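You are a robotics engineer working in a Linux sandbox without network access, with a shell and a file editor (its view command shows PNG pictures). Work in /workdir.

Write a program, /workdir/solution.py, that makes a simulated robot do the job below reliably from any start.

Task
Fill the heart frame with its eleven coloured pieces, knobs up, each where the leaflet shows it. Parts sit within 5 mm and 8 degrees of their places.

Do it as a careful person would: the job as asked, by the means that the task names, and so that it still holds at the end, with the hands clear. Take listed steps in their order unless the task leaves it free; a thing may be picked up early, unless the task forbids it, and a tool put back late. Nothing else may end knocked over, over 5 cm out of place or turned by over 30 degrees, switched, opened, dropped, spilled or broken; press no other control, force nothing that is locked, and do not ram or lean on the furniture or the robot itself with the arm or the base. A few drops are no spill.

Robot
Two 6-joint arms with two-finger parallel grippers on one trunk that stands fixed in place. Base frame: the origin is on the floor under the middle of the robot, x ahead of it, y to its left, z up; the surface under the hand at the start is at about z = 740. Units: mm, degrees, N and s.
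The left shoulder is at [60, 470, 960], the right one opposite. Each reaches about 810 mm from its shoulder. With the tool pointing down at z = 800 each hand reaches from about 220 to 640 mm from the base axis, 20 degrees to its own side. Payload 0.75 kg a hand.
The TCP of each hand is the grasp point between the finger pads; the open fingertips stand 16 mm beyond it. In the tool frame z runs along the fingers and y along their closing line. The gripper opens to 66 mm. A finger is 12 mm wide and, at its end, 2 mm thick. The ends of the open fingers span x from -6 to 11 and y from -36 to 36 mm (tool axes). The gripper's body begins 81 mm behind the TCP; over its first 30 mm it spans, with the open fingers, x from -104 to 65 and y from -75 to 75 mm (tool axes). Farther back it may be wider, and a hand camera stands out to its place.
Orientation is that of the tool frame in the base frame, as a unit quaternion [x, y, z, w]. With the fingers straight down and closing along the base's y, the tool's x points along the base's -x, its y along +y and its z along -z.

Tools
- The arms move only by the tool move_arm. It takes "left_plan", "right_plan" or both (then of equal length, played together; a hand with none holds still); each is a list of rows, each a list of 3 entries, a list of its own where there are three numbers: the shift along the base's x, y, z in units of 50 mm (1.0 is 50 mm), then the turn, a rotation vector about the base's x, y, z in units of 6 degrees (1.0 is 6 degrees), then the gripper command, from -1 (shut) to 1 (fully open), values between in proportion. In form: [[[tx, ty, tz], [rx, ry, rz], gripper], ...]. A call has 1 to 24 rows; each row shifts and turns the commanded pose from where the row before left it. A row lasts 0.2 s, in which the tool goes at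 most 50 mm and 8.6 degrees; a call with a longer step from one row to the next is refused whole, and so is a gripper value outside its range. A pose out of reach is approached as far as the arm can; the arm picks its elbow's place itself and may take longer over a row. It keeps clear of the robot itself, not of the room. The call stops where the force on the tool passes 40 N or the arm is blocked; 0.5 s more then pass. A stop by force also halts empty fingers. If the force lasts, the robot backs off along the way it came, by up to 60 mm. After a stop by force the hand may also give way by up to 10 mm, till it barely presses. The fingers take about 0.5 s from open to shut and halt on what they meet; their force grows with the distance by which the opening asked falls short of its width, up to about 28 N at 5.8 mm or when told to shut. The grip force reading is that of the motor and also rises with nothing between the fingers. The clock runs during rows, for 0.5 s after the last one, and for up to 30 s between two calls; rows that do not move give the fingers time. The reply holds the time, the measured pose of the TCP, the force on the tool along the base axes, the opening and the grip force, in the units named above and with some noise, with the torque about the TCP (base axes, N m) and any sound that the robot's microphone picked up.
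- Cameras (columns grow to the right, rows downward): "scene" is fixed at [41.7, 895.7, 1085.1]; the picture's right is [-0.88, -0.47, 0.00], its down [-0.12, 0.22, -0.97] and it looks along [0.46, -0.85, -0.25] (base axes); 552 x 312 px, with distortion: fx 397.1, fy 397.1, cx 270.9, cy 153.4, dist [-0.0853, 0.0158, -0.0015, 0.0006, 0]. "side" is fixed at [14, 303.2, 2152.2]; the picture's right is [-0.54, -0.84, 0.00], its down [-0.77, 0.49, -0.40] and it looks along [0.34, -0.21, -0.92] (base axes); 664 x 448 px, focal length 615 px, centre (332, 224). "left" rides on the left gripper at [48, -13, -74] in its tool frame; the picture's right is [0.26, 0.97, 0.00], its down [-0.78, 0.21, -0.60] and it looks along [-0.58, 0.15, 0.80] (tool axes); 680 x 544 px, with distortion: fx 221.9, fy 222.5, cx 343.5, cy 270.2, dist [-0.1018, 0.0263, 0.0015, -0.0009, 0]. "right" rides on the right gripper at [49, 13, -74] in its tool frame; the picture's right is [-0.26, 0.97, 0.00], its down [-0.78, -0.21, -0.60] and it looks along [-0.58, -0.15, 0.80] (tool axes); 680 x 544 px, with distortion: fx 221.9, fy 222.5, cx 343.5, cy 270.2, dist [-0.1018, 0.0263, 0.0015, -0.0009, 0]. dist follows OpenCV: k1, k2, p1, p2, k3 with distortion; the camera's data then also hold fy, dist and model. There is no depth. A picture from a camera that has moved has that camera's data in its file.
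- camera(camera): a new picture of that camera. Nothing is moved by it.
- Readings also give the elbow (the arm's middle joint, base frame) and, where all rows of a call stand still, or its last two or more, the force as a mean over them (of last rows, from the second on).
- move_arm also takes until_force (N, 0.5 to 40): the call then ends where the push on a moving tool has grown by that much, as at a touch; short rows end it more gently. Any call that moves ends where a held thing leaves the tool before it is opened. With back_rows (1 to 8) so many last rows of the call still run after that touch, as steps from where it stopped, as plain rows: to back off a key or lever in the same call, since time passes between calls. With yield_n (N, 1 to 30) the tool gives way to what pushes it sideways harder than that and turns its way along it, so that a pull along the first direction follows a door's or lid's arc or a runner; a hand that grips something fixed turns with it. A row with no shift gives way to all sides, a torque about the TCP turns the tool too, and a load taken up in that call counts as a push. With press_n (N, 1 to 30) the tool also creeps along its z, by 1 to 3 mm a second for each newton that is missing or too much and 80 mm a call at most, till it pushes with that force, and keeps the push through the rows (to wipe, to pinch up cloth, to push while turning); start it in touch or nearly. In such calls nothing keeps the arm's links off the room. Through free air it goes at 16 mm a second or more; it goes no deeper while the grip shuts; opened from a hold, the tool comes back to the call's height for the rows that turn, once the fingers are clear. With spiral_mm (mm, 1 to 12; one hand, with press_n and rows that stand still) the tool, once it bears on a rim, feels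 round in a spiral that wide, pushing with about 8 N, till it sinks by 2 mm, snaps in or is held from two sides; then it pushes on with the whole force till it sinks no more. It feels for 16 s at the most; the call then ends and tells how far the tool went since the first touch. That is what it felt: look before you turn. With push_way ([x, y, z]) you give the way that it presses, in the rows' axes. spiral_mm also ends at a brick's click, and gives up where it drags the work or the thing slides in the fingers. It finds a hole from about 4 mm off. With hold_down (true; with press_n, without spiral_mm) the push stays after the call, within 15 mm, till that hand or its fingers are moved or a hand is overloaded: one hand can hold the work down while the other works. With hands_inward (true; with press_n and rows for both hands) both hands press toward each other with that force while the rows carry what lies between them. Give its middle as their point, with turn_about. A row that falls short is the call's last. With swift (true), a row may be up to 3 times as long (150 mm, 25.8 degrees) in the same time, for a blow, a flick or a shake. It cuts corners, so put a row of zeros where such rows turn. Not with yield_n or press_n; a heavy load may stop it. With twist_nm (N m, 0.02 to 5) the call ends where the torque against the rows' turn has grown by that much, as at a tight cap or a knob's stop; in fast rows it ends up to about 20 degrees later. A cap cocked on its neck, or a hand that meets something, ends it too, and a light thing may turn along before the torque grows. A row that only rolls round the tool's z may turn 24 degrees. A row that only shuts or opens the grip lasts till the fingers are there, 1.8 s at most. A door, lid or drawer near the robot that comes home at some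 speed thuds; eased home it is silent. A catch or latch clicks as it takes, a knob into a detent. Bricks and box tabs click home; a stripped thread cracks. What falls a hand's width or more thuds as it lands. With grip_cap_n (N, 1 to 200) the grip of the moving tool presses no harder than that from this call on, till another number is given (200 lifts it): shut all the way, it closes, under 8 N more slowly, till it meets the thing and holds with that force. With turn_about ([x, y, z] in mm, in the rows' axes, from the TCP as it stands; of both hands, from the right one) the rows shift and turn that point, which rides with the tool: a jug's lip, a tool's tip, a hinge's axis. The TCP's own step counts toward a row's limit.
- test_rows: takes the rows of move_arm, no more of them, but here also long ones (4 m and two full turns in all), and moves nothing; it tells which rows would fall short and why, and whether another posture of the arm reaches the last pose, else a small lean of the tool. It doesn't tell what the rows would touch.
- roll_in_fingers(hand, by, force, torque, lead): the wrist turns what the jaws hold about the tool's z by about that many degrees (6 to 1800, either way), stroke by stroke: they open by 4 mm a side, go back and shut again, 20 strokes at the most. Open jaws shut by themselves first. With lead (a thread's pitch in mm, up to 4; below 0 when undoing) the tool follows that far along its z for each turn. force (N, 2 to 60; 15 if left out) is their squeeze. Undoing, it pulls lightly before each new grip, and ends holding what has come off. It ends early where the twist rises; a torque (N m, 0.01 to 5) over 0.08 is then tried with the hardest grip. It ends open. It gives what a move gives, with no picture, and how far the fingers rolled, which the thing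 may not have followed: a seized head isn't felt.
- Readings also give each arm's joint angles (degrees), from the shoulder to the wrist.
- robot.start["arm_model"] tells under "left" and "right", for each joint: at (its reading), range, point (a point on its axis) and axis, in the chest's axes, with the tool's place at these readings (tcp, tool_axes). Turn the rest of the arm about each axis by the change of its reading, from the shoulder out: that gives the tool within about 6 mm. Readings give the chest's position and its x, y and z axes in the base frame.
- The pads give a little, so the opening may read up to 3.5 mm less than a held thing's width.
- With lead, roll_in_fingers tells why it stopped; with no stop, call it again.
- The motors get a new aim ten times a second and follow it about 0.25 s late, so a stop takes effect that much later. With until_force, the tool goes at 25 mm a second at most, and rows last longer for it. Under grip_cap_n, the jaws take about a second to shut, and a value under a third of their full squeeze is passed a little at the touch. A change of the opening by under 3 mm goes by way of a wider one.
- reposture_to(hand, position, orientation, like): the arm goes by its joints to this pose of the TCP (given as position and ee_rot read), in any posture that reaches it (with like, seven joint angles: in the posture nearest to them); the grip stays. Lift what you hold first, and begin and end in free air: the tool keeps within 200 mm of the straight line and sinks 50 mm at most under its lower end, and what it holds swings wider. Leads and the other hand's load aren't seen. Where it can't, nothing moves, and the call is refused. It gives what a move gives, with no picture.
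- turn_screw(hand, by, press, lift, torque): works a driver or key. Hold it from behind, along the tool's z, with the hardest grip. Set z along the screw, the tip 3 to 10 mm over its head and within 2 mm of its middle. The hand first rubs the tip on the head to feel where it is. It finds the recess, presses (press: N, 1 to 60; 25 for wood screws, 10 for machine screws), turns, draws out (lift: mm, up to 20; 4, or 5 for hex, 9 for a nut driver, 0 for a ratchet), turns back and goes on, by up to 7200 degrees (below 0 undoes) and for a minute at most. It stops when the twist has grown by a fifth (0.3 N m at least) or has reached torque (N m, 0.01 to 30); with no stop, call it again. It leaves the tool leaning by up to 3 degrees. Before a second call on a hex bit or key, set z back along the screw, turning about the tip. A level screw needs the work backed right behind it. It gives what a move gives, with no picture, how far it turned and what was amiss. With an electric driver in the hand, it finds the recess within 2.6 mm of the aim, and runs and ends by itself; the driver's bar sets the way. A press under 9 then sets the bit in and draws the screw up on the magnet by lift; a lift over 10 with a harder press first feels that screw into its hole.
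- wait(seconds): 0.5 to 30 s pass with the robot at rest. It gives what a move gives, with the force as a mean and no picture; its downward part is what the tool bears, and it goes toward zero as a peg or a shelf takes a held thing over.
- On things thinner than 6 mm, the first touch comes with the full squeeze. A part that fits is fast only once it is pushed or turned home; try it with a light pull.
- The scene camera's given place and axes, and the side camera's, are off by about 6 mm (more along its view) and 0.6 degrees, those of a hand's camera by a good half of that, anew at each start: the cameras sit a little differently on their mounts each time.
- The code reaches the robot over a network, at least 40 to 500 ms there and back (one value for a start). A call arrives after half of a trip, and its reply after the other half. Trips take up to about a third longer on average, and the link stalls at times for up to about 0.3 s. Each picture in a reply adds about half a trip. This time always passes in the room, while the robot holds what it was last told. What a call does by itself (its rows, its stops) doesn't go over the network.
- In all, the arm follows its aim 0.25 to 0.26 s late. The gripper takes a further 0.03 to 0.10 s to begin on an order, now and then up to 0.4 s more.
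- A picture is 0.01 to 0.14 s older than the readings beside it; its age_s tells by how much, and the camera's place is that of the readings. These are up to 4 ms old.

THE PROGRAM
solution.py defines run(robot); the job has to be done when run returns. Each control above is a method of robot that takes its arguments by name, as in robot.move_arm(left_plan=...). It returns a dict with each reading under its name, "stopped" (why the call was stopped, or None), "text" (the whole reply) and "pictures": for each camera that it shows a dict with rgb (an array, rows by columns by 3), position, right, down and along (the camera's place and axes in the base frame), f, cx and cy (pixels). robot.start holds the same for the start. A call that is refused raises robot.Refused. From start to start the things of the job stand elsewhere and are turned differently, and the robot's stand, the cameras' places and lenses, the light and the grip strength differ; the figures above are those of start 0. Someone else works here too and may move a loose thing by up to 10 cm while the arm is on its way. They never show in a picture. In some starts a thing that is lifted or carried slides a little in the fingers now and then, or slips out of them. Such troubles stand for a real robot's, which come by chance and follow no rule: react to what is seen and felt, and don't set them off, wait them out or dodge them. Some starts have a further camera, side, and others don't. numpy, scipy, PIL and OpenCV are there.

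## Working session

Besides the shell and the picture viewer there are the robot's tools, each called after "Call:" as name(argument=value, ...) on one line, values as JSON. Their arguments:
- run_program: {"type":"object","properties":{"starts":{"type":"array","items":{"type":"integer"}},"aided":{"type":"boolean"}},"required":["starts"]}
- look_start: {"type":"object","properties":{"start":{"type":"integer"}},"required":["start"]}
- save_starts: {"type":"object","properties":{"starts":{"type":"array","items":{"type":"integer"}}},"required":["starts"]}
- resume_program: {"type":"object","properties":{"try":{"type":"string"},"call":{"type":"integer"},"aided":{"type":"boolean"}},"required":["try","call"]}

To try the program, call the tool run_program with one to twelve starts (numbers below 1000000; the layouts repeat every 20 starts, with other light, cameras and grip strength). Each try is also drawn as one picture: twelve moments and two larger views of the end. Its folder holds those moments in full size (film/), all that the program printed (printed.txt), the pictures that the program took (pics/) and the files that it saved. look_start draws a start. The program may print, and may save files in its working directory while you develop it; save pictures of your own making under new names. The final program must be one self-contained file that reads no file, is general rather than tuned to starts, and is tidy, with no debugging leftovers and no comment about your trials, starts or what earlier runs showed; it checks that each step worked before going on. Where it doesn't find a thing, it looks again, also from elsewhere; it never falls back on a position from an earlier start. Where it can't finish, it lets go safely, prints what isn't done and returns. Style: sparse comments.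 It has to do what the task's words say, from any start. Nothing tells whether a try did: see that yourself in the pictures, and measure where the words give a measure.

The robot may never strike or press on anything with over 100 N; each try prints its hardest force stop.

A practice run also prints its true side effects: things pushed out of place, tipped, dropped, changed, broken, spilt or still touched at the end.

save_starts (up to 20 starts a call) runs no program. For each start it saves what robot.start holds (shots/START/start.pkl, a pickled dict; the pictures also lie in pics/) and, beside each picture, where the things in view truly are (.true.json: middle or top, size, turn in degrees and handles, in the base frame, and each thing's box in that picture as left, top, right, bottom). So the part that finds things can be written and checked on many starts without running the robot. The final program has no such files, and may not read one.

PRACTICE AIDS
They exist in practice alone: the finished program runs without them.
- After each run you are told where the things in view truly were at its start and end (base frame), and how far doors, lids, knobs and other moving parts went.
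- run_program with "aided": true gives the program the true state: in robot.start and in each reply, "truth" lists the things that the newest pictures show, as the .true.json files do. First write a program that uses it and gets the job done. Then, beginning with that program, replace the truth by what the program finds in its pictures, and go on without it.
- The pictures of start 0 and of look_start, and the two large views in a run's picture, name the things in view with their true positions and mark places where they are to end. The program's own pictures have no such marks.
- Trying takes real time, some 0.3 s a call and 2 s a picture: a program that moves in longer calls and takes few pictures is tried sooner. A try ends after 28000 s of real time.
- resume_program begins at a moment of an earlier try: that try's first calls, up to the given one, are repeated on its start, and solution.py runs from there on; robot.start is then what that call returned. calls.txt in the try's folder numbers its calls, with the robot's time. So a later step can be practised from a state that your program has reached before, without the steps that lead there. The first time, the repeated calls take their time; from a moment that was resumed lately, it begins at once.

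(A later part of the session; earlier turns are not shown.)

View /workdir/tmp/a.png

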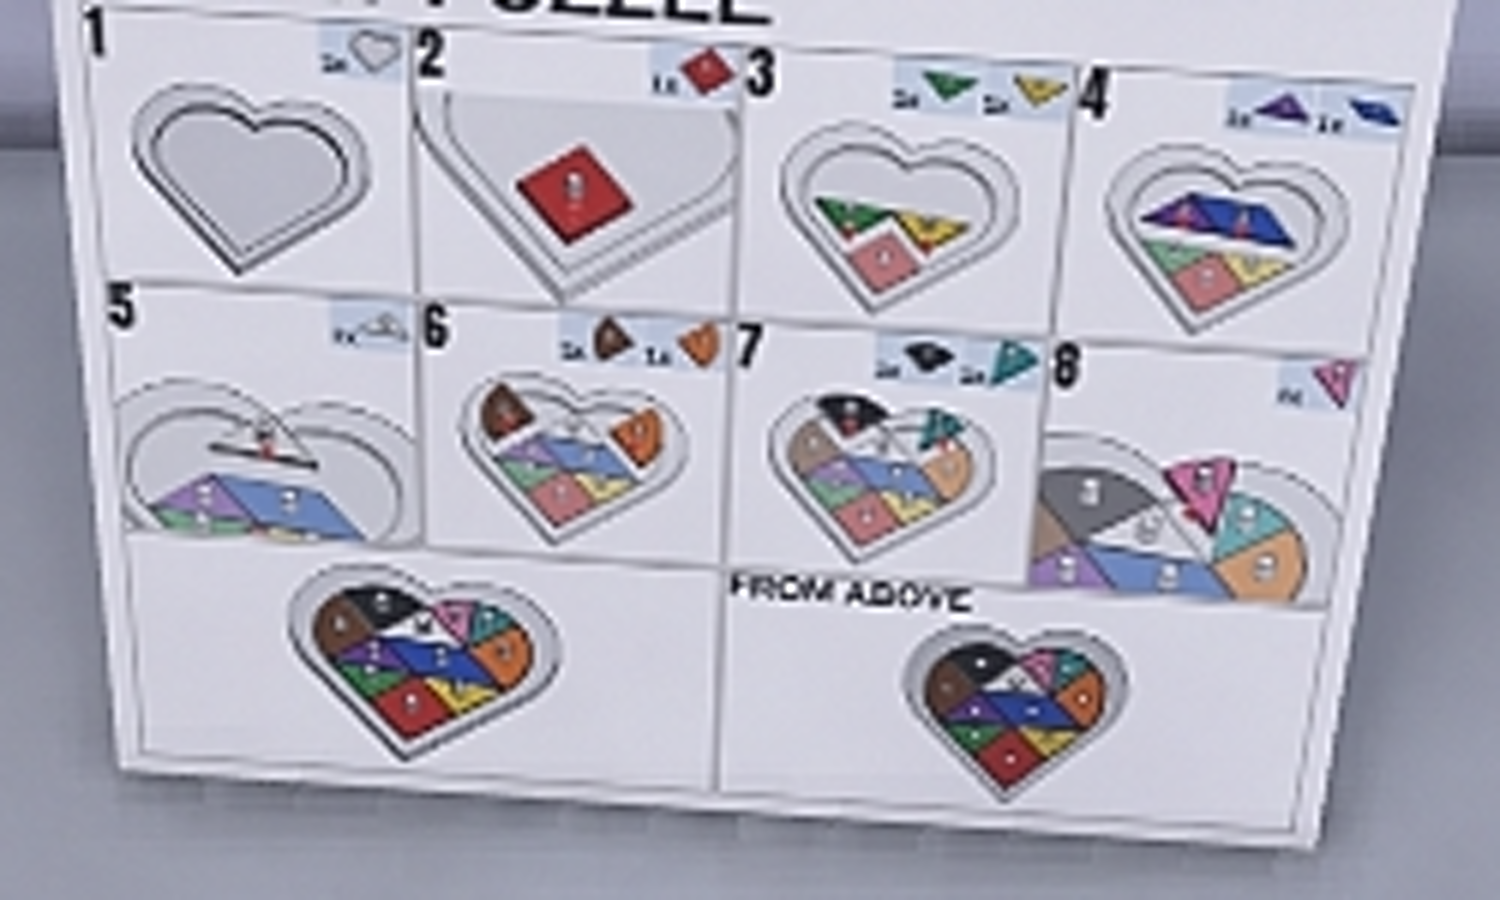

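View /workdir/tmp/b.png

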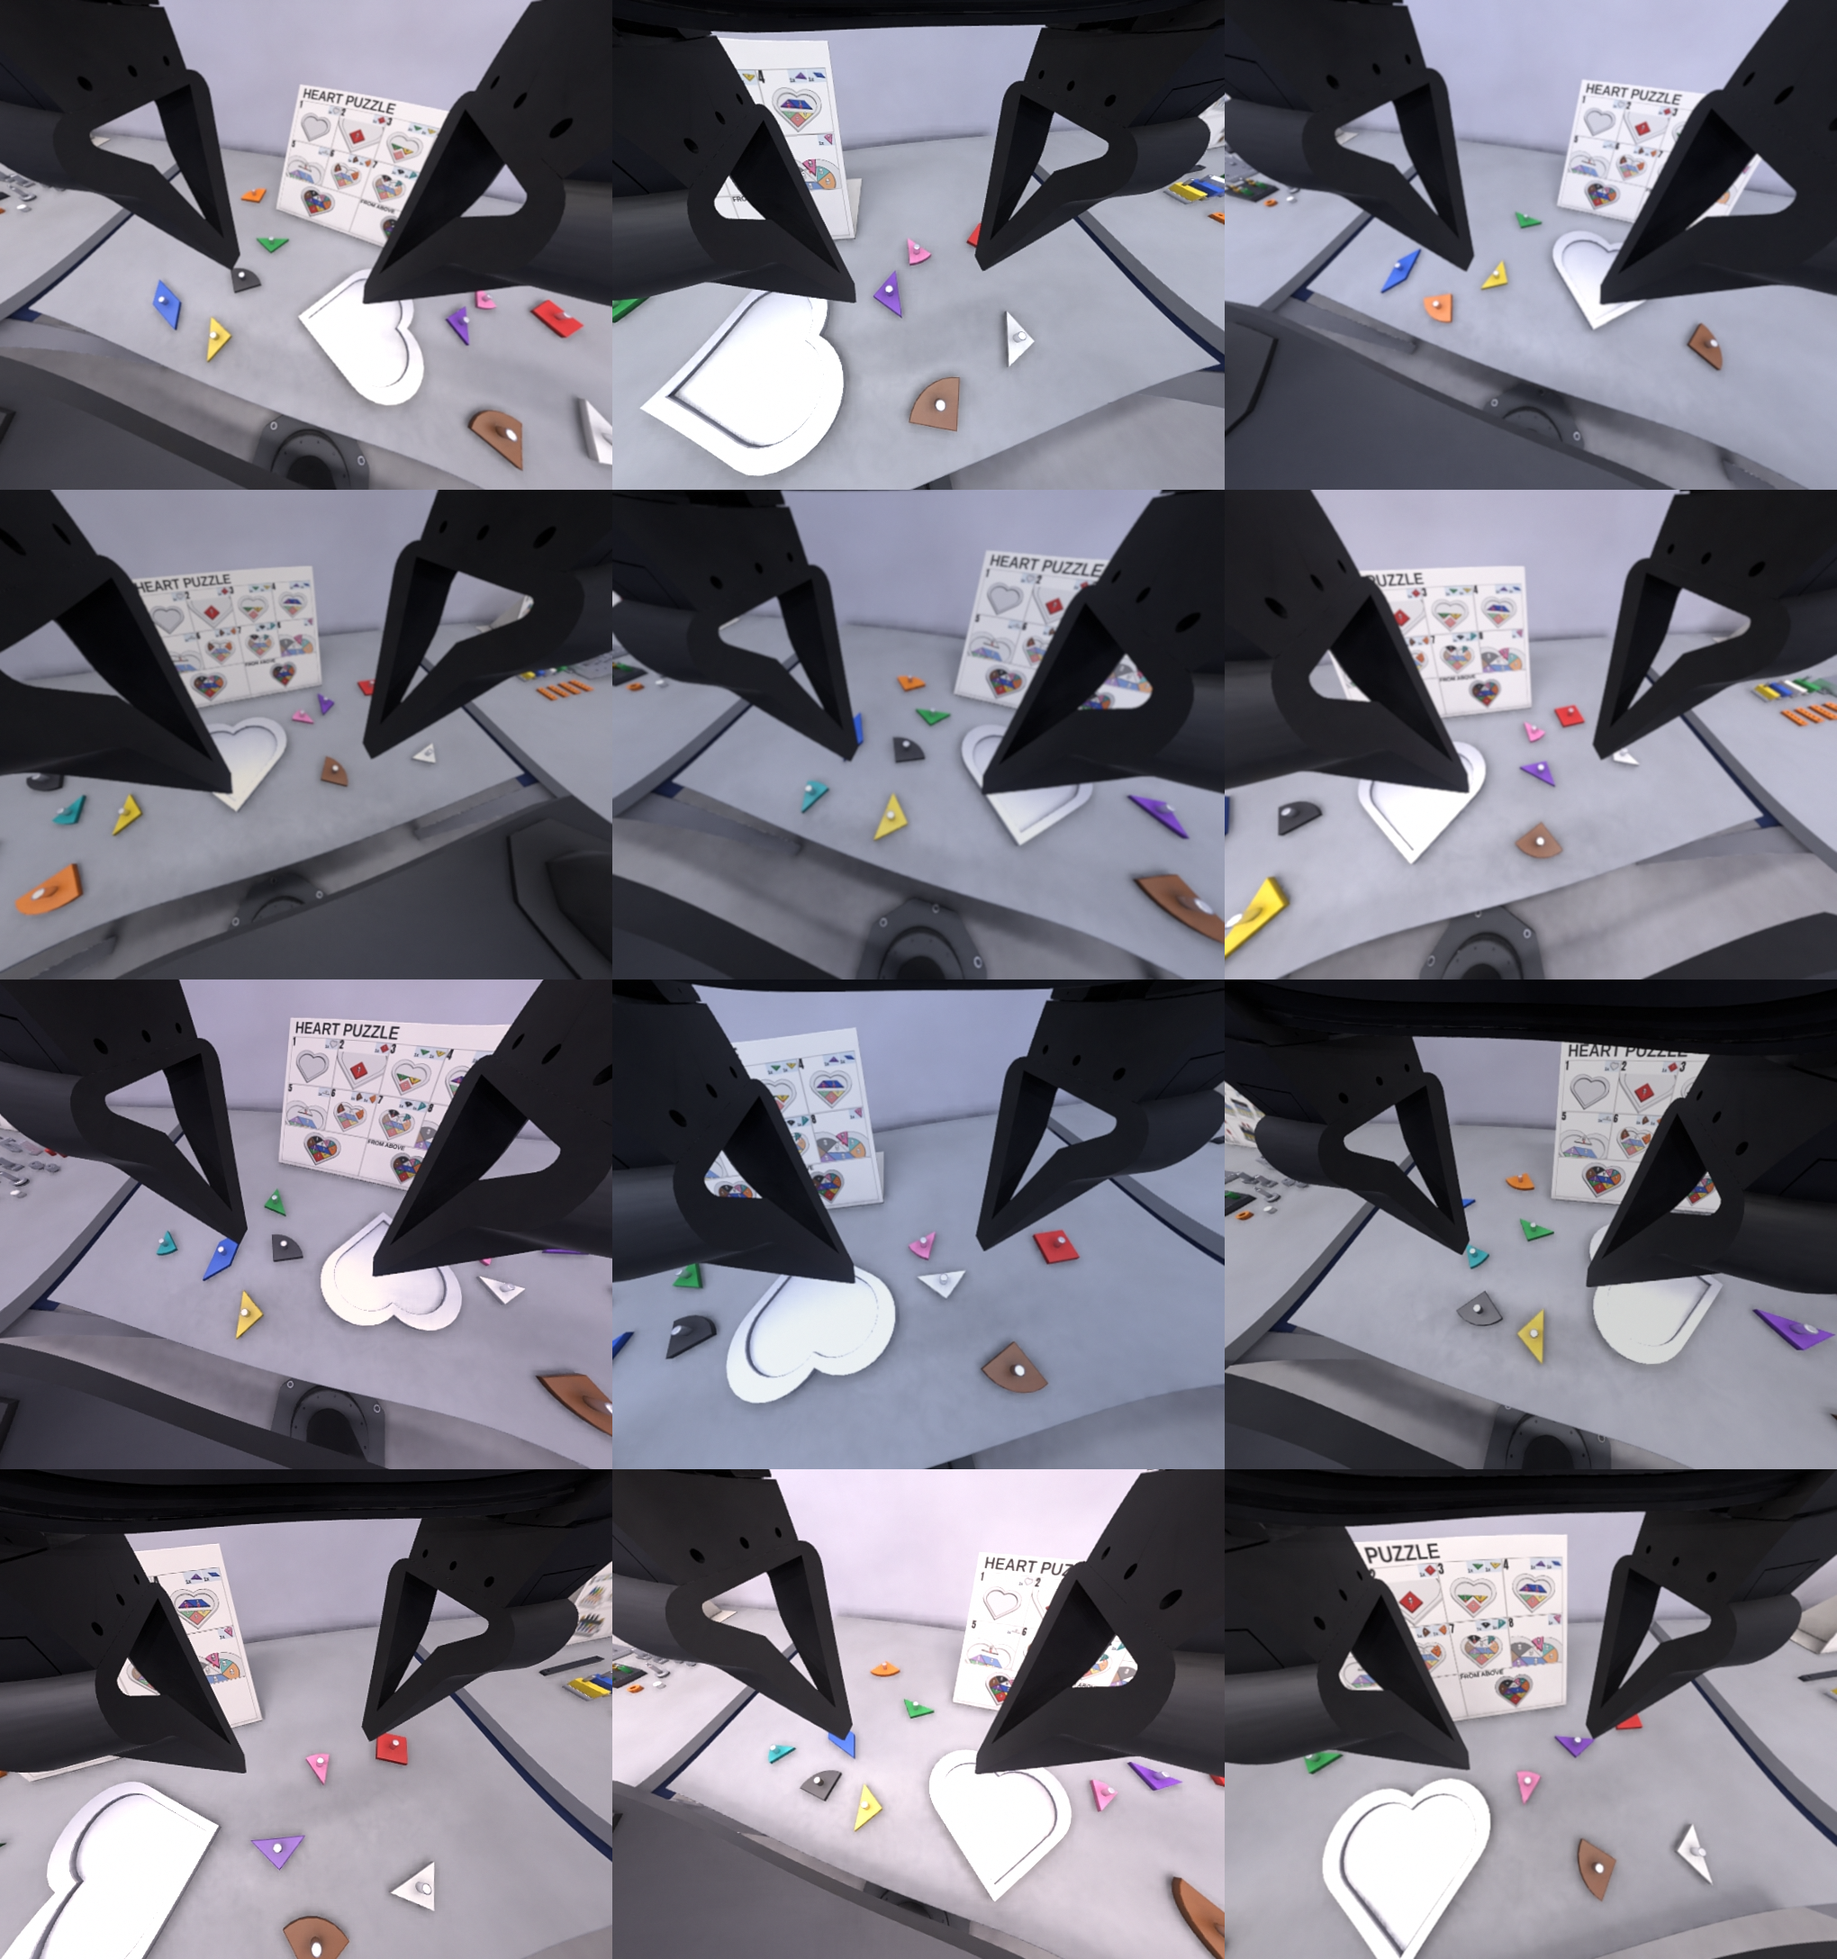

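```bash
cd /workdir; cat > solution.py <<'EOF'
import numpy as np, time, pickle
from scipy.spatial.transform import Rotation as Rot

def run(robot):
    log=[]
    st={'r':robot.start}
    def rec(tag,r):
        st['r']=r
        log.append((tag,{k:v for k,v in r.items()}))
        print(tag,r['t'],r['stopped'],list(r.get('pictures',{}).keys()),r['left_position'],np.round(Rot.from_quat(r['left_ee_rot']).as_rotvec(degrees=True),1),r['left_contact_force'],r['left_width'])
    def mv(tag,d,rv=(0,0,0),g=1,n=None,hand='left',**kw):
        d=np.array(d,float);rv=np.array(rv,float)
        n=n or int(max(1,np.ceil(np.linalg.norm(d)/30),np.ceil(np.linalg.norm(rv)/8)))
        rows=[[list(d/n/50),list(rv/n/6),g]]*n
        t0=time.time()
        r=robot.move_arm(**{hand+'_plan':rows},**kw)
        rec(tag,r); print('   wall',round(time.time()-t0,2))
        return r
    def pic(tag,c='left'):
        t0=time.time()
        r=robot.camera(camera=c); log.append((tag,r)); print('   pic wall',round(time.time()-t0,2), [k for k in r if k!='pictures'])
    print([a for a in dir(robot) if not a.startswith('_')])
    T={t['name']:t for t in robot.start['truth']}
    print(robot.start['truth'])
    p=np.array(robot.start['left_position'])
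    r=mv('zero',(0,0,0)); print(r['text'])
    r=mv('zero',(0,0,0))
    tgt=np.array(T['heart frame']['centre'])+[0,0,120]
    r=mv('overframe',tgt-p); print(tgt); print(r['text']); pic('overframe')
    for i in range(3): mv('zero',(0,0,0))
    for i in range(5): mv('x+1',(1,0,0))
    for i in range(5): mv('x-1',(-1,0,0))
    for i in range(5): mv('y+1',(0,1,0))
    for i in range(5): mv('y-1',(0,-1,0))
    for i in range(5): mv('z+1',(0,0,1))
    for i in range(5): mv('z-1',(0,0,-1))
    mv('low',(0,0,-60),g=-0.5); pic('low')
    mv('up',(0,0,60),g=1)
    t2=np.array(T['black quadrant']['centre'])+[0,0,70]
    mv('overblack',t2-tgt); pic('overblack')
    mv('down',(0,0,-30)); pic('down')
    mv('shut',(0,0,0),g=-1); pic('shut')
    pickle.dump(log,open('log.pkl','wb'))
EOF
```

```text
(no output)
```

Call:
run_program(starts=[0], aided=true)

```text
start 0: the program ran to its end; ended at 43 s after 46 calls; force stops 0; side effects: none; picture: runs/002_start0/film.png
truly, at the start (base frame, mm): heart frame middle [413.0, 13.0, 747.0], turned -94.0 degrees; red square middle [665.0, -305.0, 754.0], turned 166.0 degrees; yellow triangle middle [328.0, 198.0, 754.0], turned -15.0 degrees; blue rhomboid middle [522.0, 451.0, 754.0], turned 150.0 degrees; white triangle middle [458.0, -205.0, 754.0], turned 127.0 degrees; green triangle middle [569.0, 203.0, 754.0], turned -107.0 degrees; purple triangle middle [551.0, -240.0, 754.0], turned -110.0 degrees; orange quadrant middle [602.0, 329.0, 754.0], turned 0.0 degrees; teal wedge middle [324.0, 341.0, 754.0], turned -73.0 degrees; pink wedge middle [609.0, -456.0, 754.0], turned 93.0 degrees; black quadrant middle [440.0, 210.0, 754.0], turned -94.0 degrees; brown quadrant middle [353.0, -268.0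, 754.0], turned -111.0 degrees
truly, at the end (base frame, mm): heart frame middle [413.0, 13.0, 747.0], turned -94.0 degrees; red square middle [665.0, -305.0, 754.0], turned 166.0 degrees; yellow triangle middle [328.0, 198.0, 754.0], turned -15.0 degrees; blue rhomboid middle [522.0, 451.0, 754.0], turned 150.0 degrees; white triangle middle [458.0, -205.0, 754.0], turned 127.0 degrees; green triangle middle [569.0, 203.0, 754.0], turned -107.0 degrees; purple triangle middle [551.0, -240.0, 754.0], turned -110.0 degrees; orange quadrant middle [602.0, 329.0, 754.0], turned 0.0 degrees; teal wedge middle [324.0, 341.0, 754.0], turned -73.0 degrees; pink wedge middle [609.0, -456.0, 754.0], turned 93.0 degrees; black quadrant middle [440.0, 210.0, 754.0], turned -94.0 degrees; brown quadrant middle [353.0, -268.0, 754.0], turned -111.0 degrees; leaflet middle [755.0, -9.0, 873.0], turned -87.0 degrees
 -0.4 -178.6   -2.5] [5.7, -6.9, -1.8] 66.0
   wall 0.5
y+1 18.7 None [] [410.1, 18.9, 851.1] [  -0.4 -178.5   -2.9] [6.2, -7.2, -0.5] 66.0
   wall 0.53
y+1 19.8 None [] [409.9, 19.0, 851.1] [  -0.4 -178.5   -2.7] [5.9, -8.6, -1.1] 66.0
   wall 0.55
y+1 20.6 None [] [409.2, 20.0, 851.3] [  -0.4 -178.5   -2.7] [5.9, -8.1, -1.7] 66.0
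   wall 0.51
y-1 21.6 None [] [409.3, 20.0, 851.5] [  -0.4 -178.5   -2.7] [2.6, -3.1, -1.3] 66.0
   wall 0.5
y-1 22.4 None [] [410.0, 19.0, 853.3] [  -0.4 -178.6   -2.5] [-0.9, 1.5, -1.5] 66.0
   wall 1.0
y-1 23.4 None [] [411.0, 17.9, 856.8] [  -0.4 -178.8   -2. ] [-1.4, 2.9, -0.9] 66.0
   wall 0.52
y-1 24.3 None [] [411.5, 17.2, 859.3] [  -0.4 -178.8   -1.8] [-3.1, 3.5, -1.2] 66.0
   wall 0.49
y-1 25.2 None [] [411.6, 15.9, 861.6] [  -0.4 -179.1   -1.6] [-3.2, 4.6, -0.9] 66.0
   wall 0.5
z+1 26.1 None [] [411.7, 15.6, 863.4] [  -0.4 -179.1   -1.4] [-4.2, 4.0, -0.2] 66.0
   wall 0.5
z+1 27.0 None [] [411.7, 15.5, 863.5] [  -0.4 -179.1   -1.4] [-0.3, 0.7, 0.7] 66.0
   wall 0.53
z+1 27.9 None [] [411.3, 16.0, 863.6] [  -0.4 -179.    -1.8] [-2.9, 2.3, -0.5] 66.0
   wall 1.04
z+1 28.9 None [] [411.9, 15.4, 865.9] [  -0.4 -179.1   -1.4] [-3.2, 3.4, -0.8] 66.0
   wall 0.44
z+1 29.8 None [] [412.1, 14.9, 867.5] [  -0.4 -179.2   -1.4] [-4.8, 4.5, 0.2] 66.0
   wall 0.52
z-1 30.7 None [] [412.1, 14.9, 867.5] [  -0.4 -179.2   -1.4] [-1.0, 1.6, -0.6] 66.0
   wall 0.48
z-1 31.6 None [] [412.1, 14.8, 867.6] [  -0.4 -179.2   -1.4] [-0.1, 1.2, 0.5] 66.0
   wall 0.41
z-1 32.5 None [] [412.6, 14.0, 867.3] [  -0.4 -179.4   -0.9] [1.4, -2.3, 1.5] 66.0
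   wall 0.5
z-1 33.5 None [] [412.4, 14.4, 866.7] [  -0.4 -179.4   -1.1] [0.7, -0.7, 0.6] 66.0
   wall 1.01
z-1 34.4 None [] [412.7, 14.0, 866.6] [  -0.4 -179.5   -0.9] [2.2, -0.6, 0.8] 66.0
   wall 0.5
low 35.5 None [] [412.3, 13.7, 809.2] [  -0.5 -179.7   -0.5] [0.9, -0.5, 0.8] 16.4
   wall 0.66
   pic wall 1.31 ['stopped', 'text', 'taken', 'truth']
up 37.4 None [] [410.0, 16.9, 849.0] [  -0.4 -178.3   -3.2] [4.5, -6.7, -1.3] 65.8
   wall 0.92
overblack 39.5 None [] [436.8, 214.6, 818.7] [  -0.  -178.3   -1.6] [4.0, -2.9, -2.3] 65.8
   wall 1.19
   pic wall 1.71 ['stopped', 'text', 'taken', 'truth']
down 40.7 None [] [440.2, 212.1, 800.8] [  -0.2 -179.7   -0.4] [0.6, -0.8, 1.8] 65.8
   wall 0.57
   pic wall 1.11 ['stopped', 'text', 'taken', 'truth']
shut 42.4 None [] [439.8, 211.7, 799.9] [  -0.  -179.7   -0.4] [0.5, -0.9, 1.6] 0.2
   wall 0.6
   pic wall 1.21 ['stopped', 'text', 'taken', 'truth']
```

```bash
cd /workdir; ls runs/002_start0 runs/002_start0/*/; grep -v wall runs/002_start0/printed.txt | cut -c1-250 | head -70; head -5 runs/002_start0/calls.txt
```

```text
runs/002_start0:
calls.txt
film
film.png
log.pkl
pics
printed.txt
solution.py

runs/002_start0/film/:
00_0s.png
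01_5s.png
02_5s.png
03_11s.png
04_16s.png
05_22s.png
06_22s.png
07_27s.png
08_33s.png
09_40s.png
10_40s.png
11_43s.png

runs/002_start0/pics/:
000_left.json
000_left.png
000_right.json
000_right.png
000_scene.json
000_scene.png
000_side.json
000_side.png
004_left.json
004_left.png
045_left.json
045_left.png
049_left.json
049_left.png
051_left.json
051_left.png
053_left.json
053_left.png
['Refused', 'start']
[{'name': 'heart frame', 'centre': [413.0, 13.0, 747.0], 'size': [246.0, 225.0, 14.0], 'yaw': -94.0, 'tilt': 0, 'foot_top_z': [740.0, 754.0]}, {'name': 'red square', 'centre': [665.0, -305.0, 754.0], 'size': [81.0, 81.0, 28.0], 'yaw': 166.0, 'tilt': 
zero 0.8 None [] [329.6, 124.4, 999.2] [  -0.4 -179.3   -1.1] [-0.4, 1.7, -0.2] 66.0
t: 0.8
left_position: [329.6, 124.4, 999.2]
left_ee_rot: [0.002, 1.0, 0.006, -0.006]
left_contact_force: [-0.4, 1.7, -0.2]
left_mean force: [-0.55, 0.1, -0.53]
left_moment: [-0.05, -0.1, -0.01]
left_width: 66.0
left_gripper_force: 0.1
left_joint angles: [52.0, 16.7, 0.0, 79.2, 0.2, 85.0, 51.7]
left_elbow: [147.9, 356.9, 1229.6]
right_position: [359.4, -212.2, 979.8]
right_ee_rot: [-0.003, 1.0, -0.005, -0.004]
right_contact_force: [-1.4, -1.0, -0.3]
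right_mean force: [-0.7, -0.49, -0.71]
right_moment: [0.06, -0.06, 0.0]
right_width: 66.0
right_gripper_force: 0.0
right_joint angles: [40.8, 9.0, 0.0, 94.0, -0.1, 77.8, 40.5]
right_elbow: [139.6, -400.8, 1245.6]
left joints allow a turn about the tool's z of: [220.0, -120.0]
chest position: [0.2, 0.0, 960.0]
chest axes: [[1.0, 0.0, 0.0], [0.0, 1.0, 0.0], [0.0, 0.0, 1.0]]
zero 1.8 None [] [329.5, 124.4, 999.2] [  -0.4 -179.3   -1.1] [0.4, 1.0, 0.1] 66.0
overframe 3.9 None [] [411.2, 15.7, 866.1] [  -0.4 -179.2   -1.3] [-3.9, 5.0, -0.4] 66.0
[413.  13. 867.]
t: 3.9
left_position: [411.2, 15.7, 866.1]
left_ee_rot: [0.002, 1.0, 0.007, -0.007]
left_contact_force: [-3.9, 5.0, -0.4]
left_moment: [0.01, -0.04, -0.01]
left_width: 66.0
left_gripper_force: 0.1
left_joint angles: [52.2, 54.6, 0.0, 39.1, 0.2, 87.5, 52.0]
left_elbow: [232.8, 250.4, 1084.7]
right_position: [359.5, -212.2, 980.0]
right_ee_rot: [-0.003, 1.0, -0.006, -0.004]
right_contact_force: [-1.1, -0.9, -1.1]
right_moment: [0.07, -0.03, 0.01]
right_width: 66.0
right_gripper_force: 0.1
right_joint angles: [40.8, 9.0, 0.0, 94.0, -0.2, 77.9, 40.5]
right_elbow: [139.6, -400.8, 1245.6]
left joints allow a turn about the tool's z of: [220.0, -120.0]
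chest position: [0.2, 0.0, 960.0]
chest axes: [[1.0, 0.0, 0.0], [0.0, 1.0, 0.0], [0.0, 0.0, 1.0]]
zero 5.1 None [] [411.9, 15.2, 866.6] [  -0.4 -179.2   -1.1] [-4.5, 6.0, -0.5] 66.0
zero 6.0 None [] [412.0, 15.1, 866.6] [  -0.4 -179.2   -1.1] [-4.9, 6.2, -0.2] 66.0
zero 6.9 None [] [412.0, 15.1, 866.6] [  -0.4 -179.2   -1.1] [-4.4, 5.5, -0.6] 66.0
x+1 7.8 None [] [412.3, 14.7, 867.0] [  -0.4 -179.2   -1.1] [-5.3, 6.8, -0.1] 66.0
x+1 8.7 None [] [412.8, 14.0, 866.1] [  -0.4 -179.2   -1.1] [-6.0, 6.1, -0.5] 66.0
x+1 9.7 None [] [413.3, 13.4, 866.3] [  -0.4 -179.2   -1.1] [-5.3, 5.0, -0.3] 66.0
x+1 10.6 None [] [414.0, 13.9, 866.5] [  -0.4 -179.2   -1.1] [-3.0, 4.7, -0.9] 66.0
x+1 11.5 None [] [414.8, 13.6, 866.4] [  -0.4 -179.2   -1.3] [-4.6, 7.1, -1.0] 66.0
x-1 12.4 None [] [414.8, 13.6, 866.3] [  -0.4 -179.2   -1.1] [-3.6, 2.4, 0.9] 66.0
x-1 13.3 None [] [414.8, 13.6, 866.2] [  -0.4 -179.2   -1.1] [-0.6, 0.3, 0.9] 66.0
x-1 14.2 None [] [414.5, 14.1, 863.4] [  -0.4 -179.1   -1.3] [3.0, -2.5, 1.4] 66.0
x-1 15.1 None [] [413.3, 15.3, 859.9] [  -0.4 -179.    -1.8] [3.0, -3.5, 1.4] 66.0
x-1 16.0 None [] [412.7, 16.5, 856.8] [  -0.4 -178.7   -2.1] [4.0, -5.5, -0.5] 66.0
y+1 16.9 None [] [411.3, 17.2, 852.4] [  -0.4 -178.6   -2.5] [5.1, -7.2, 0.3] 66.0
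y+1 17.8 None [] [411.3, 17.2, 852.6] [  -0.4 -178.6   -2.5] [5.7, -6.9, -1.8] 66.0
y+1 18.7 None [] [410.1, 18.9, 851.1] [  -0.4 -178.5   -2.9] [6.2, -7.2, -0.5] 66.0
y+1 19.8 None [] [409.9, 19.0, 851.1] [  -0.4 -178.5   -2.7] [5.9, -8.6, -1.1] 66.0
y+1 20.6 None [] [409.2, 20.0, 851.3] [  -0.4 -178.5   -2.7] [5.9, -8.1, -1.7] 66.0
y-1 21.6 None [] [409.3, 20.0, 851.5] [  -0.4 -178.5   -2.7] [2.6, -3.1, -1.3] 66.0
y-1 22.4 None [] [410.0, 19.0, 853.3] [  -0.4 -178.6   -2.5] [-0.9, 1.5, -1.5] 66.0
y-1 23.4 None [] [411.0, 17.9, 856.8] [  -0.4 -178.8   -2. ] [-1.4, 2.9, -0.9] 66.0
y-1 24.3 None [] [411.5, 17.2, 859.3] [  -0.4 -178.8   -1.8] [-3.1, 3.5, -1.2] 66.0
1 0.8 s move_arm
2 1.8 s move_arm
3 3.9 s move_arm
4 4.1 s camera
5 5.1 s move_arm
```

View /workdir/runs/002_start0/film.png

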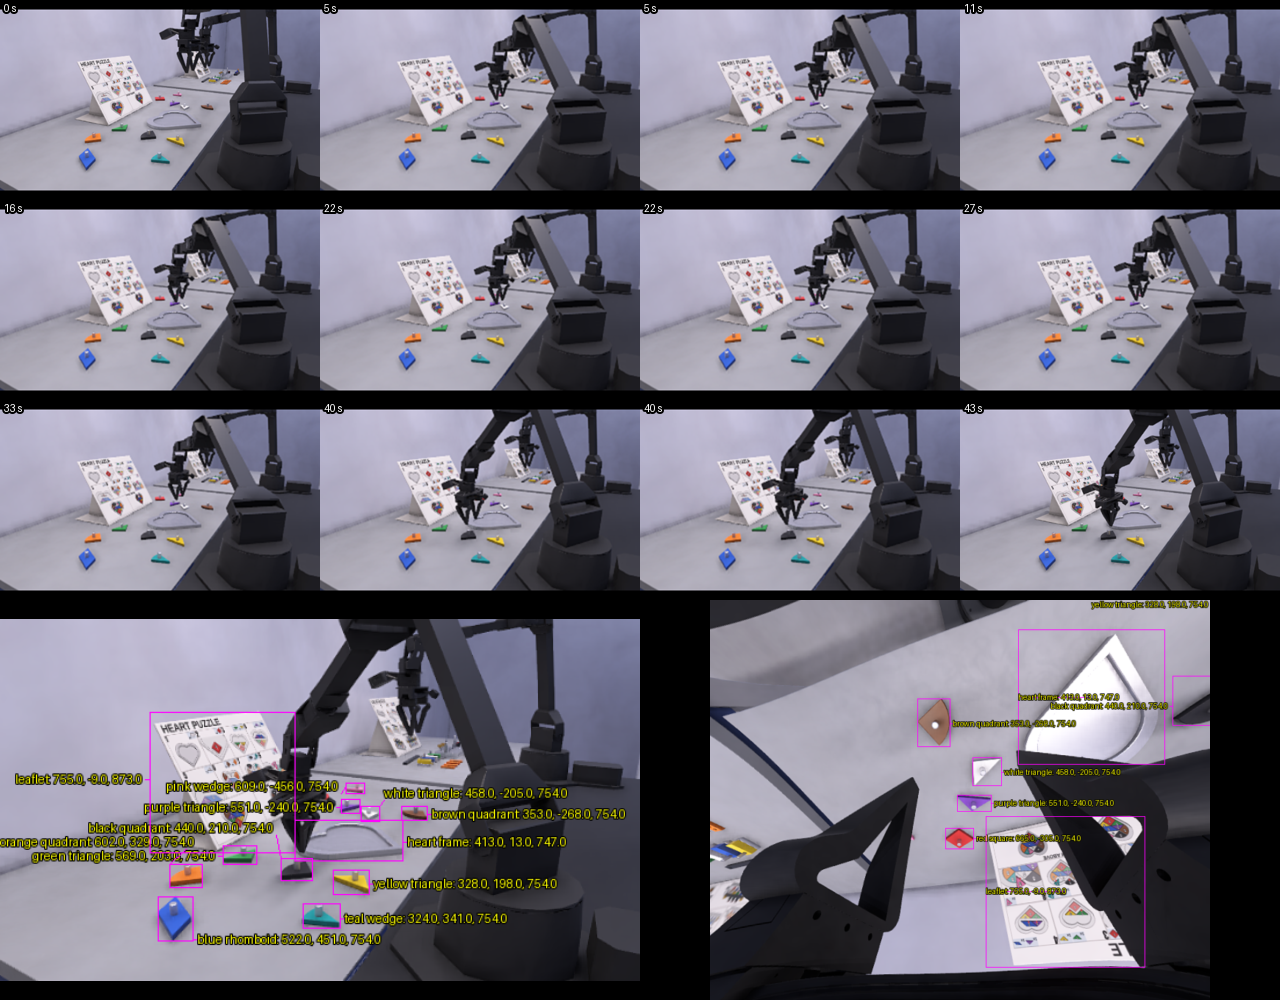

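```bash
cd /workdir; python3 -c "
import cv2,numpy as np
ims=[cv2.imread(f'runs/002_start0/pics/{i}_left.png') for i in ['004','045','049','051','053']]
ims.append(cv2.resize(ims[3][140:412,170:510],None,fx=2,fy=2,interpolation=cv2.INTER_CUBIC))
cv2.imwrite('tmp/b.png',np.vstack([np.hstack(ims[:3]),np.hstack(ims[3:])]))
"
```

```text
(no output)
```

View /workdir/tmp/b.png

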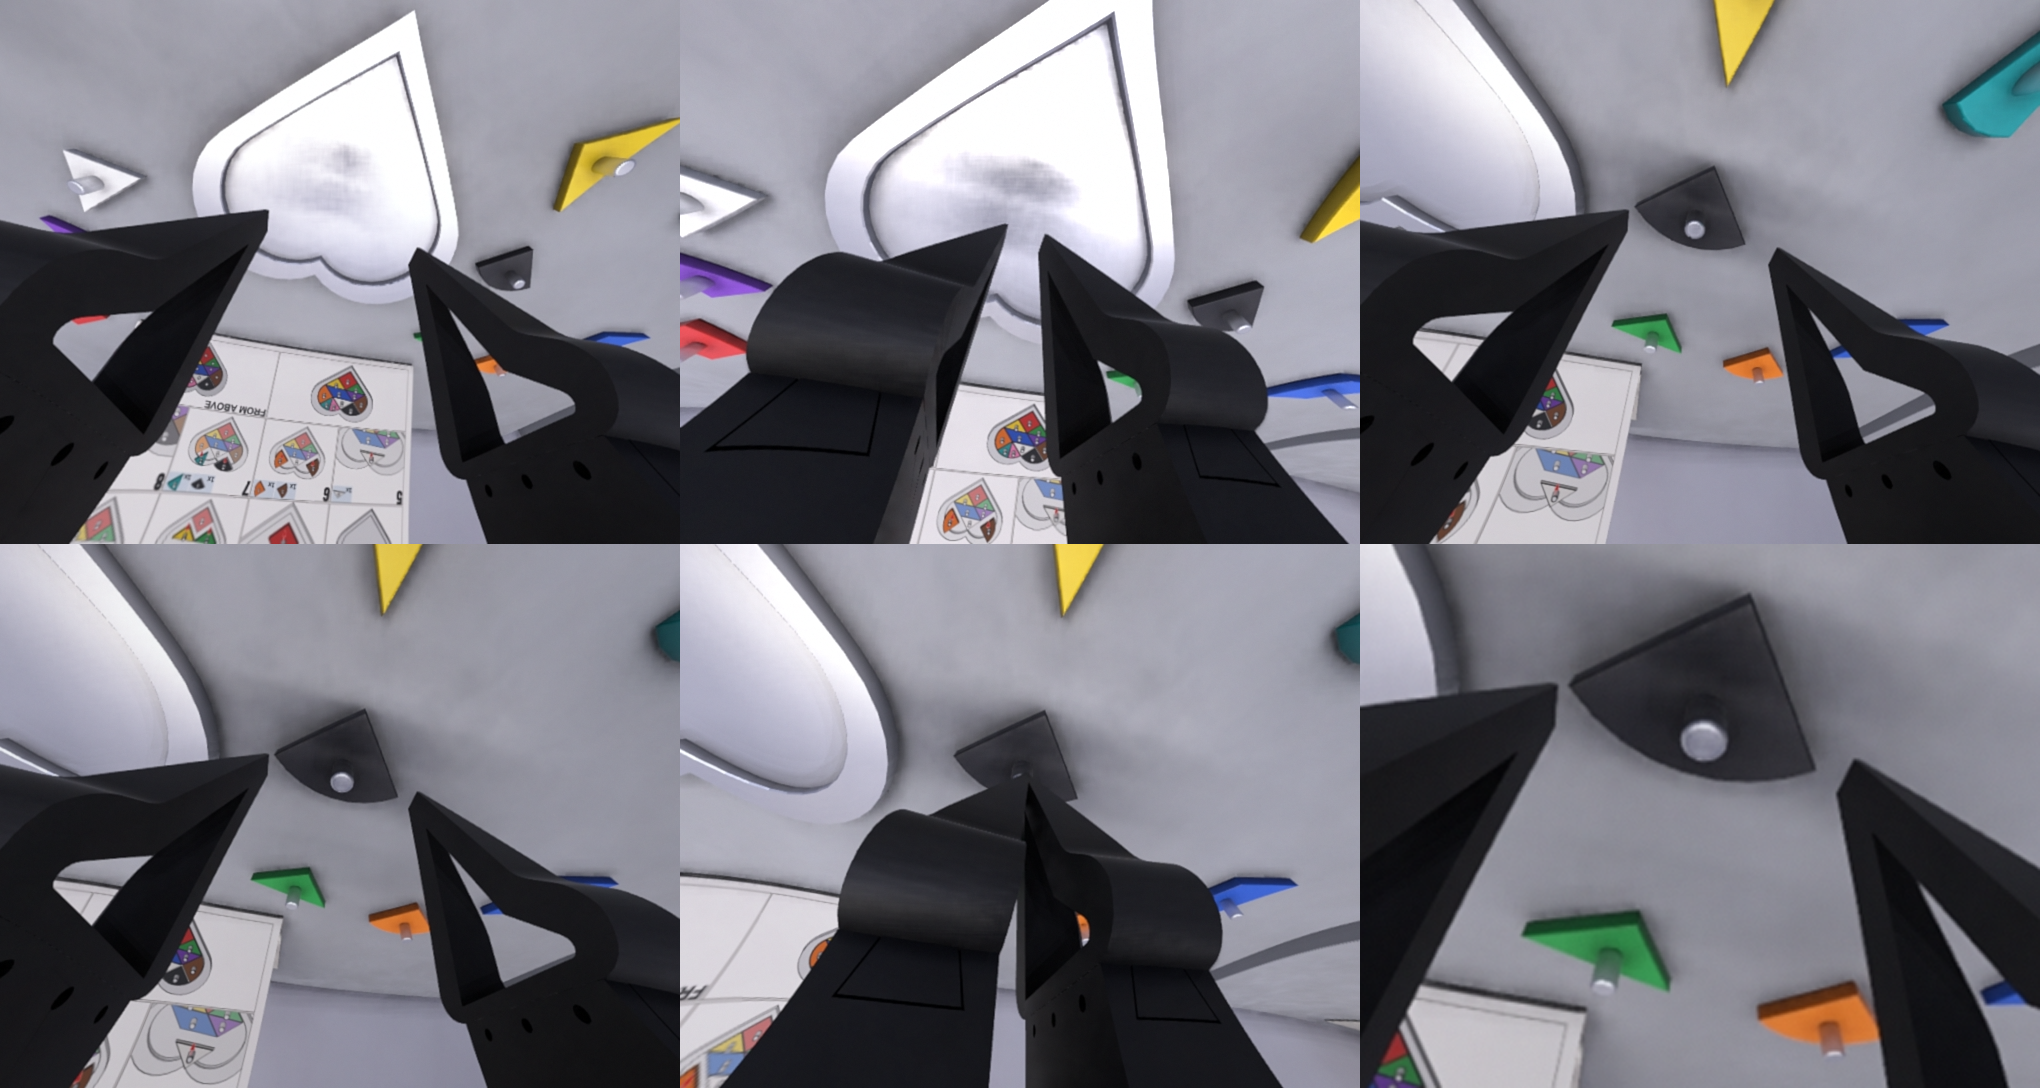

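```bash
cd /workdir; cat > kin.py <<'EOF'
import numpy as np
from scipy.spatial.transform import Rotation as Rot
J=[0,1,3,4,5,6]
class Kin:
    def __init__(s,start,hand):
        m=start['arm_model'][hand]
        s.at=np.array(m['at'])[J]; s.pt=np.array(m['point'])[J]+[0,0,960.]
        s.ax=np.array(m['axis'])[J]; s.ax/=np.linalg.norm(s.ax,axis=1)[:,None]
        s.tcp=np.array(m['tcp'])+[0,0,960.]
        s.R0=Rot.from_matrix(np.array(m['tool_axes']).T).as_matrix()
    def fk(s,q,jac=False):
        R=np.eye(3);t=np.zeros(3);A=[];P=[]
        for i in range(6):
            A.append(R@s.ax[i]);P.append(R@s.pt[i]+t)
            r=Rot.from_rotvec(s.ax[i]*np.radians(q[i]-s.at[i])).as_matrix()
            t=t+R@(s.pt[i]-r@s.pt[i]);R=R@r
        p=R@s.tcp+t;Rt=R@s.R0
        if jac:
            A=np.array(A);P=np.array(P)
            return p,Rt,np.vstack([np.cross(A,p-P).T*np.pi/180,A.T])
        return p,Rt
    def ik(s,p,R,q):
        q=np.array(q,float)
        for _ in range(20):
            pp,RR,Jm=s.fk(q,True)
            e=np.r_[p-pp,Rot.from_matrix(R@RR.T).as_rotvec(degrees=True)]
            q+=np.linalg.solve(Jm,e)
            if abs(e).max()<1e-5:break
        return q
EOF
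python3 -c "
import pickle,numpy as np
from kin import *
np.set_printoptions(precision=2,suppress=True,linewidth=200)
s=pickle.load(open('shots/0/start.pkl','rb'));K=Kin(s,'left')
log=pickle.load(open('runs/002_start0/log.pkl','rb'))
c=np.array(s['left_position']);R=Rot.from_quat(s['left_ee_rot']).as_matrix()
for tag,r in log:
    if 'left_position' not in r: continue
    if tag=='overframe':c=np.array([413,13,867.])
    if len(tag)==3 and tag[1] in '+-': c['xyz'.index(tag[0])]+=int(tag[1:])
    if tag=='low':c[2]-=60
    if tag=='up':c[2]+=60
    if tag=='overblack':c=np.array([440,210,824.])
    if tag=='down':c[2]-=30
    q=np.array(r['left_joint angles'])[J]
    p,RR=K.fk(q)
    qm=K.ik(np.array(r['left_position']),Rot.from_quat(r['left_ee_rot']).as_matrix(),q)
    qc=K.ik(c,R,q)
    print(f'{tag:9s}',p-r['left_position'],qm,qc-qm)
"
```

```text
zero      [-0.15 -0.43  0.51] [51.97 16.72 79.26  0.15 85.   51.69] [ 0.01 -0.07  0.1  -0.09 -0.1   0.02]
zero      [-0.05 -0.43  0.51] [51.98 16.71 79.28  0.15 85.   51.7 ] [ 0.   -0.06  0.08 -0.09 -0.1   0.01]
overframe [0.19 0.12 0.11] [52.23 54.52 39.27  0.17 87.36 51.96] [ 0.06  0.98 -2.07 -0.11  0.86  0.07]
zero      [ 0.24 -0.36  0.18] [52.18 54.72 38.8   0.24 87.55 51.9 ] [ 0.11  0.79 -1.61 -0.18  0.68  0.12]
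zero      [-0.07  0.02  0.19] [52.18 54.77 38.69  0.24 87.6  51.9 ] [ 0.11  0.73 -1.5  -0.18  0.62  0.12]
zero      [-0.07  0.02  0.19] [52.18 54.77 38.69  0.24 87.6  51.9 ] [ 0.11  0.73 -1.5  -0.18  0.62  0.12]
x+1       [ 0.16 -0.27  0.38] [52.18 54.97 38.24  0.24 87.86 51.9 ] [ 0.03  0.8  -1.56 -0.18  0.61  0.04]
x+1       [ 0.   -0.01  0.37] [52.19 55.35 37.68  0.24 88.04 51.91] [-0.05  0.69 -1.52 -0.18  0.68 -0.04]
x+1       [-0.07  0.03  0.27] [52.18 55.67 37.    0.24 88.38 51.91] [-0.12  0.64 -1.38 -0.18  0.6  -0.12]
x+1       [0.03 0.15 0.07] [52.1  55.68 36.94  0.24 88.43 51.82] [-0.12  0.91 -1.87 -0.18  0.82 -0.11]
x+1       [-0.08 -0.44 -0.2 ] [52.08 56.14 36.07  0.17 88.94 51.81] [-0.17  0.74 -1.56 -0.11  0.59 -0.17]
x-1       [-0.21 -0.27  0.39] [52.05 56.01 36.36  0.24 88.7  51.78] [-0.07  0.59 -1.29 -0.18  0.55 -0.07]
x-1       [-0.21 -0.27  0.49] [52.05 56.01 36.37  0.24 88.68 51.78] [ 0.01  0.31 -0.75 -0.18  0.3   0.01]
x-1       [-0.2  -0.39  0.16] [52.04 56.06 36.82  0.26 88.35 51.76] [ 0.1  -0.02 -0.66 -0.2   0.37  0.1 ]
x-1       [-0.13 -0.14  0.01] [52.1  55.93 37.73  0.14 87.9  51.83] [ 0.11 -0.16 -1.06 -0.08  0.57  0.12]
x-1       [-0.54 -0.05 -0.51] [52.06 55.94 38.32  0.18 87.63 51.79] [ 0.23 -0.43 -1.13 -0.11  0.59  0.24]
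y+1       [ 0.07  0.27 -0.28] [52.15 55.87 39.3   0.13 86.96 51.87] [ 0.08 -0.7  -1.46 -0.07  0.95  0.09]
y+1       [ 0.07  0.27 -0.48] [52.15 55.86 39.28  0.13 86.99 51.87] [ 0.02 -1.02 -0.81 -0.07  0.61  0.03]
y+1       [ 0.22 -0.09  0.36] [52.15 55.45 40.37  0.08 86.56 51.88] [-0.04 -0.93 -1.28 -0.02  0.74 -0.04]
y+1       [0.26 0.02 0.33] [52.14 55.25 40.75  0.15 86.29 51.86] [-0.09 -1.04 -1.06 -0.09  0.72 -0.08]
y+1       [ 0.05  0.2  -0.51] [52.13 54.79 41.61  0.15 85.89 51.85] [-0.15 -0.88 -1.33 -0.09  0.84 -0.14]
y-1       [ 0.2  -0.12 -0.2 ] [52.13 54.81 41.55  0.15 85.95 51.85] [-0.08 -0.59 -1.85 -0.09  1.07 -0.07]
y-1       [0.06 0.15 0.06] [52.14 54.98 40.86  0.13 86.3  51.86] [-0.03 -0.45 -1.77 -0.07  1.01 -0.02]
y-1       [ 0.14 -0.13  0.16] [52.12 54.87 40.4   0.16 86.46 51.84] [ 0.05 -0.02 -1.93 -0.1   1.14  0.06]
y-1       [-0.01  0.12  0.25] [52.1  54.99 39.67  0.23 86.97 51.81] [ 0.14  0.18 -1.83 -0.17  0.94  0.15]
y-1       [0.16 0.   1.06] [52.21 55.03 39.15  0.12 87.22 51.93] [ 0.09  0.47 -1.95 -0.06  1.    0.09]
z+1       [ 0.24  0.07 -0.18] [52.19 54.98 38.91  0.19 87.42 51.91] [ 0.1   0.51 -1.87 -0.13  0.97  0.11]
z+1       [ 0.24  0.17 -0.28] [52.2  55.   38.84  0.19 87.47 51.92] [ 0.09  0.46 -1.95 -0.13  1.1   0.1 ]
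z+1       [ 0.21  0.23 -0.37] [52.22 55.1  38.64  0.14 87.82 51.94] [ 0.08  0.35 -1.92 -0.08  0.92  0.08]
z+1       [ 0.14  0.14 -0.07] [52.19 55.03 38.34  0.19 87.95 51.91] [ 0.1   0.41 -1.77 -0.13  0.97  0.11]
z+1       [0.22 0.28 0.41] [52.23 55.1  37.88  0.1  88.26 51.96] [ 0.06  0.32 -1.48 -0.04  0.84  0.06]
z-1       [0.22 0.28 0.41] [52.23 55.1  37.88  0.1  88.26 51.96] [ 0.06  0.33 -1.32 -0.04  0.66  0.06]
z-1       [0.22 0.38 0.31] [52.24 55.13 37.8   0.1  88.3  51.97] [ 0.05  0.32 -1.08 -0.04  0.44  0.05]
z-1       [0.35 0.37 0.07] [52.24 54.93 38.24  0.13 87.65 51.97] [ 0.05  0.54 -1.36 -0.07  0.92  0.06]
z-1       [ 0.53 -0.01  0.15] [52.25 54.9  38.43  0.06 87.59 51.98] [ 0.04  0.59 -1.39  0.    0.8   0.04]
z-1       [0.44 0.12 0.24] [52.26 54.87 38.49  0.04 87.39 51.99] [ 0.03  0.63 -1.3   0.02  0.83  0.03]
low       [-0.38 -0.19 -0.32] [52.29 57.4  44.64  0.09 78.47 51.89] [-0.    0.98 -1.5  -0.03  0.93  0.12]
up        [ 0.23  0.4  -0.29] [52.27 56.57 38.6   0.12 87.53 52.  ] [ 0.02 -1.07 -1.41 -0.06  0.69  0.03]
overblack [-0.46  0.21 -0.35] [34.07 32.31 90.71  0.15 59.02 33.95] [ 0.4  -0.35 -0.58 -0.41 -0.21  0.39]
down      [0.02 0.1  0.27] [34.14 34.01 91.65  0.03 54.79 33.96] [ 0.34  1.16 -0.59 -0.3  -0.12  0.4 ]
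shut      [-0.25 -0.02  0.32] [34.2  34.09 91.7   0.03 54.65 34.15] [ 0.27  1.07 -0.65 -0.3   0.02  0.22]
```

```bash
cd /workdir; cat > cam.py <<'EOF'
import numpy as np, cv2, json
from scipy.spatial.transform import Rotation as Rot
class Cam:
    def __init__(s,d):
        s.K=np.array([[d['f'],0,d['cx']],[0,d.get('fy',d['f']),d['cy']],[0,0,1.]])
        s.D=np.array(d.get('dist',[0]*5),float)
        s.R=Rot.from_matrix(np.array([d['right'],d['down'],d['along']]).T).as_matrix(); s.p=np.array(d['position'],float)
        s.rgb=d.get('rgb')
    def pc(s,X):
        x=X[...,0]/X[...,2];y=X[...,1]/X[...,2];r2=x*x+y*y
        k1,k2,p1,p2,k3=s.D
        f=1+r2*(k1+r2*(k2+r2*k3))
        return np.stack([s.K[0,0]*(x*f+2*p1*x*y+p2*(r2+2*x*x))+s.K[0,2],s.K[1,1]*(y*f+p1*(r2+2*y*y)+2*p2*x*y)+s.K[1,2]],-1)
    def proj(s,X): return s.pc((X-s.p)@s.R)
    def ortho(s,x0,x1,y0,y1,z,res):
        xs=np.arange(x1,x0,-res);ys=np.arange(y1,y0,-res)
        X,Y=np.meshgrid(xs,ys,indexing='ij')
        uv=s.proj(np.stack([X,Y,np.full_like(X,z)],-1)).astype(np.float32)
        return cv2.remap(s.rgb,uv[...,0],uv[...,1],cv2.INTER_CUBIC)
def load(path):
    d=json.load(open(path+'.json'));d['rgb']=cv2.imread(path+'.png')[...,::-1].copy();return Cam(d)
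EOF
python3 -c "
from cam import *
a=load('runs/002_start0/pics/004_left');b=load('runs/002_start0/pics/045_left')
g=np.hstack([c.ortho(270,560,-140,160,754,0.33) for c in (a,b)])
cv2.imwrite('tmp/b.png',g[...,::-1])
"
```

```text
(no output)
```

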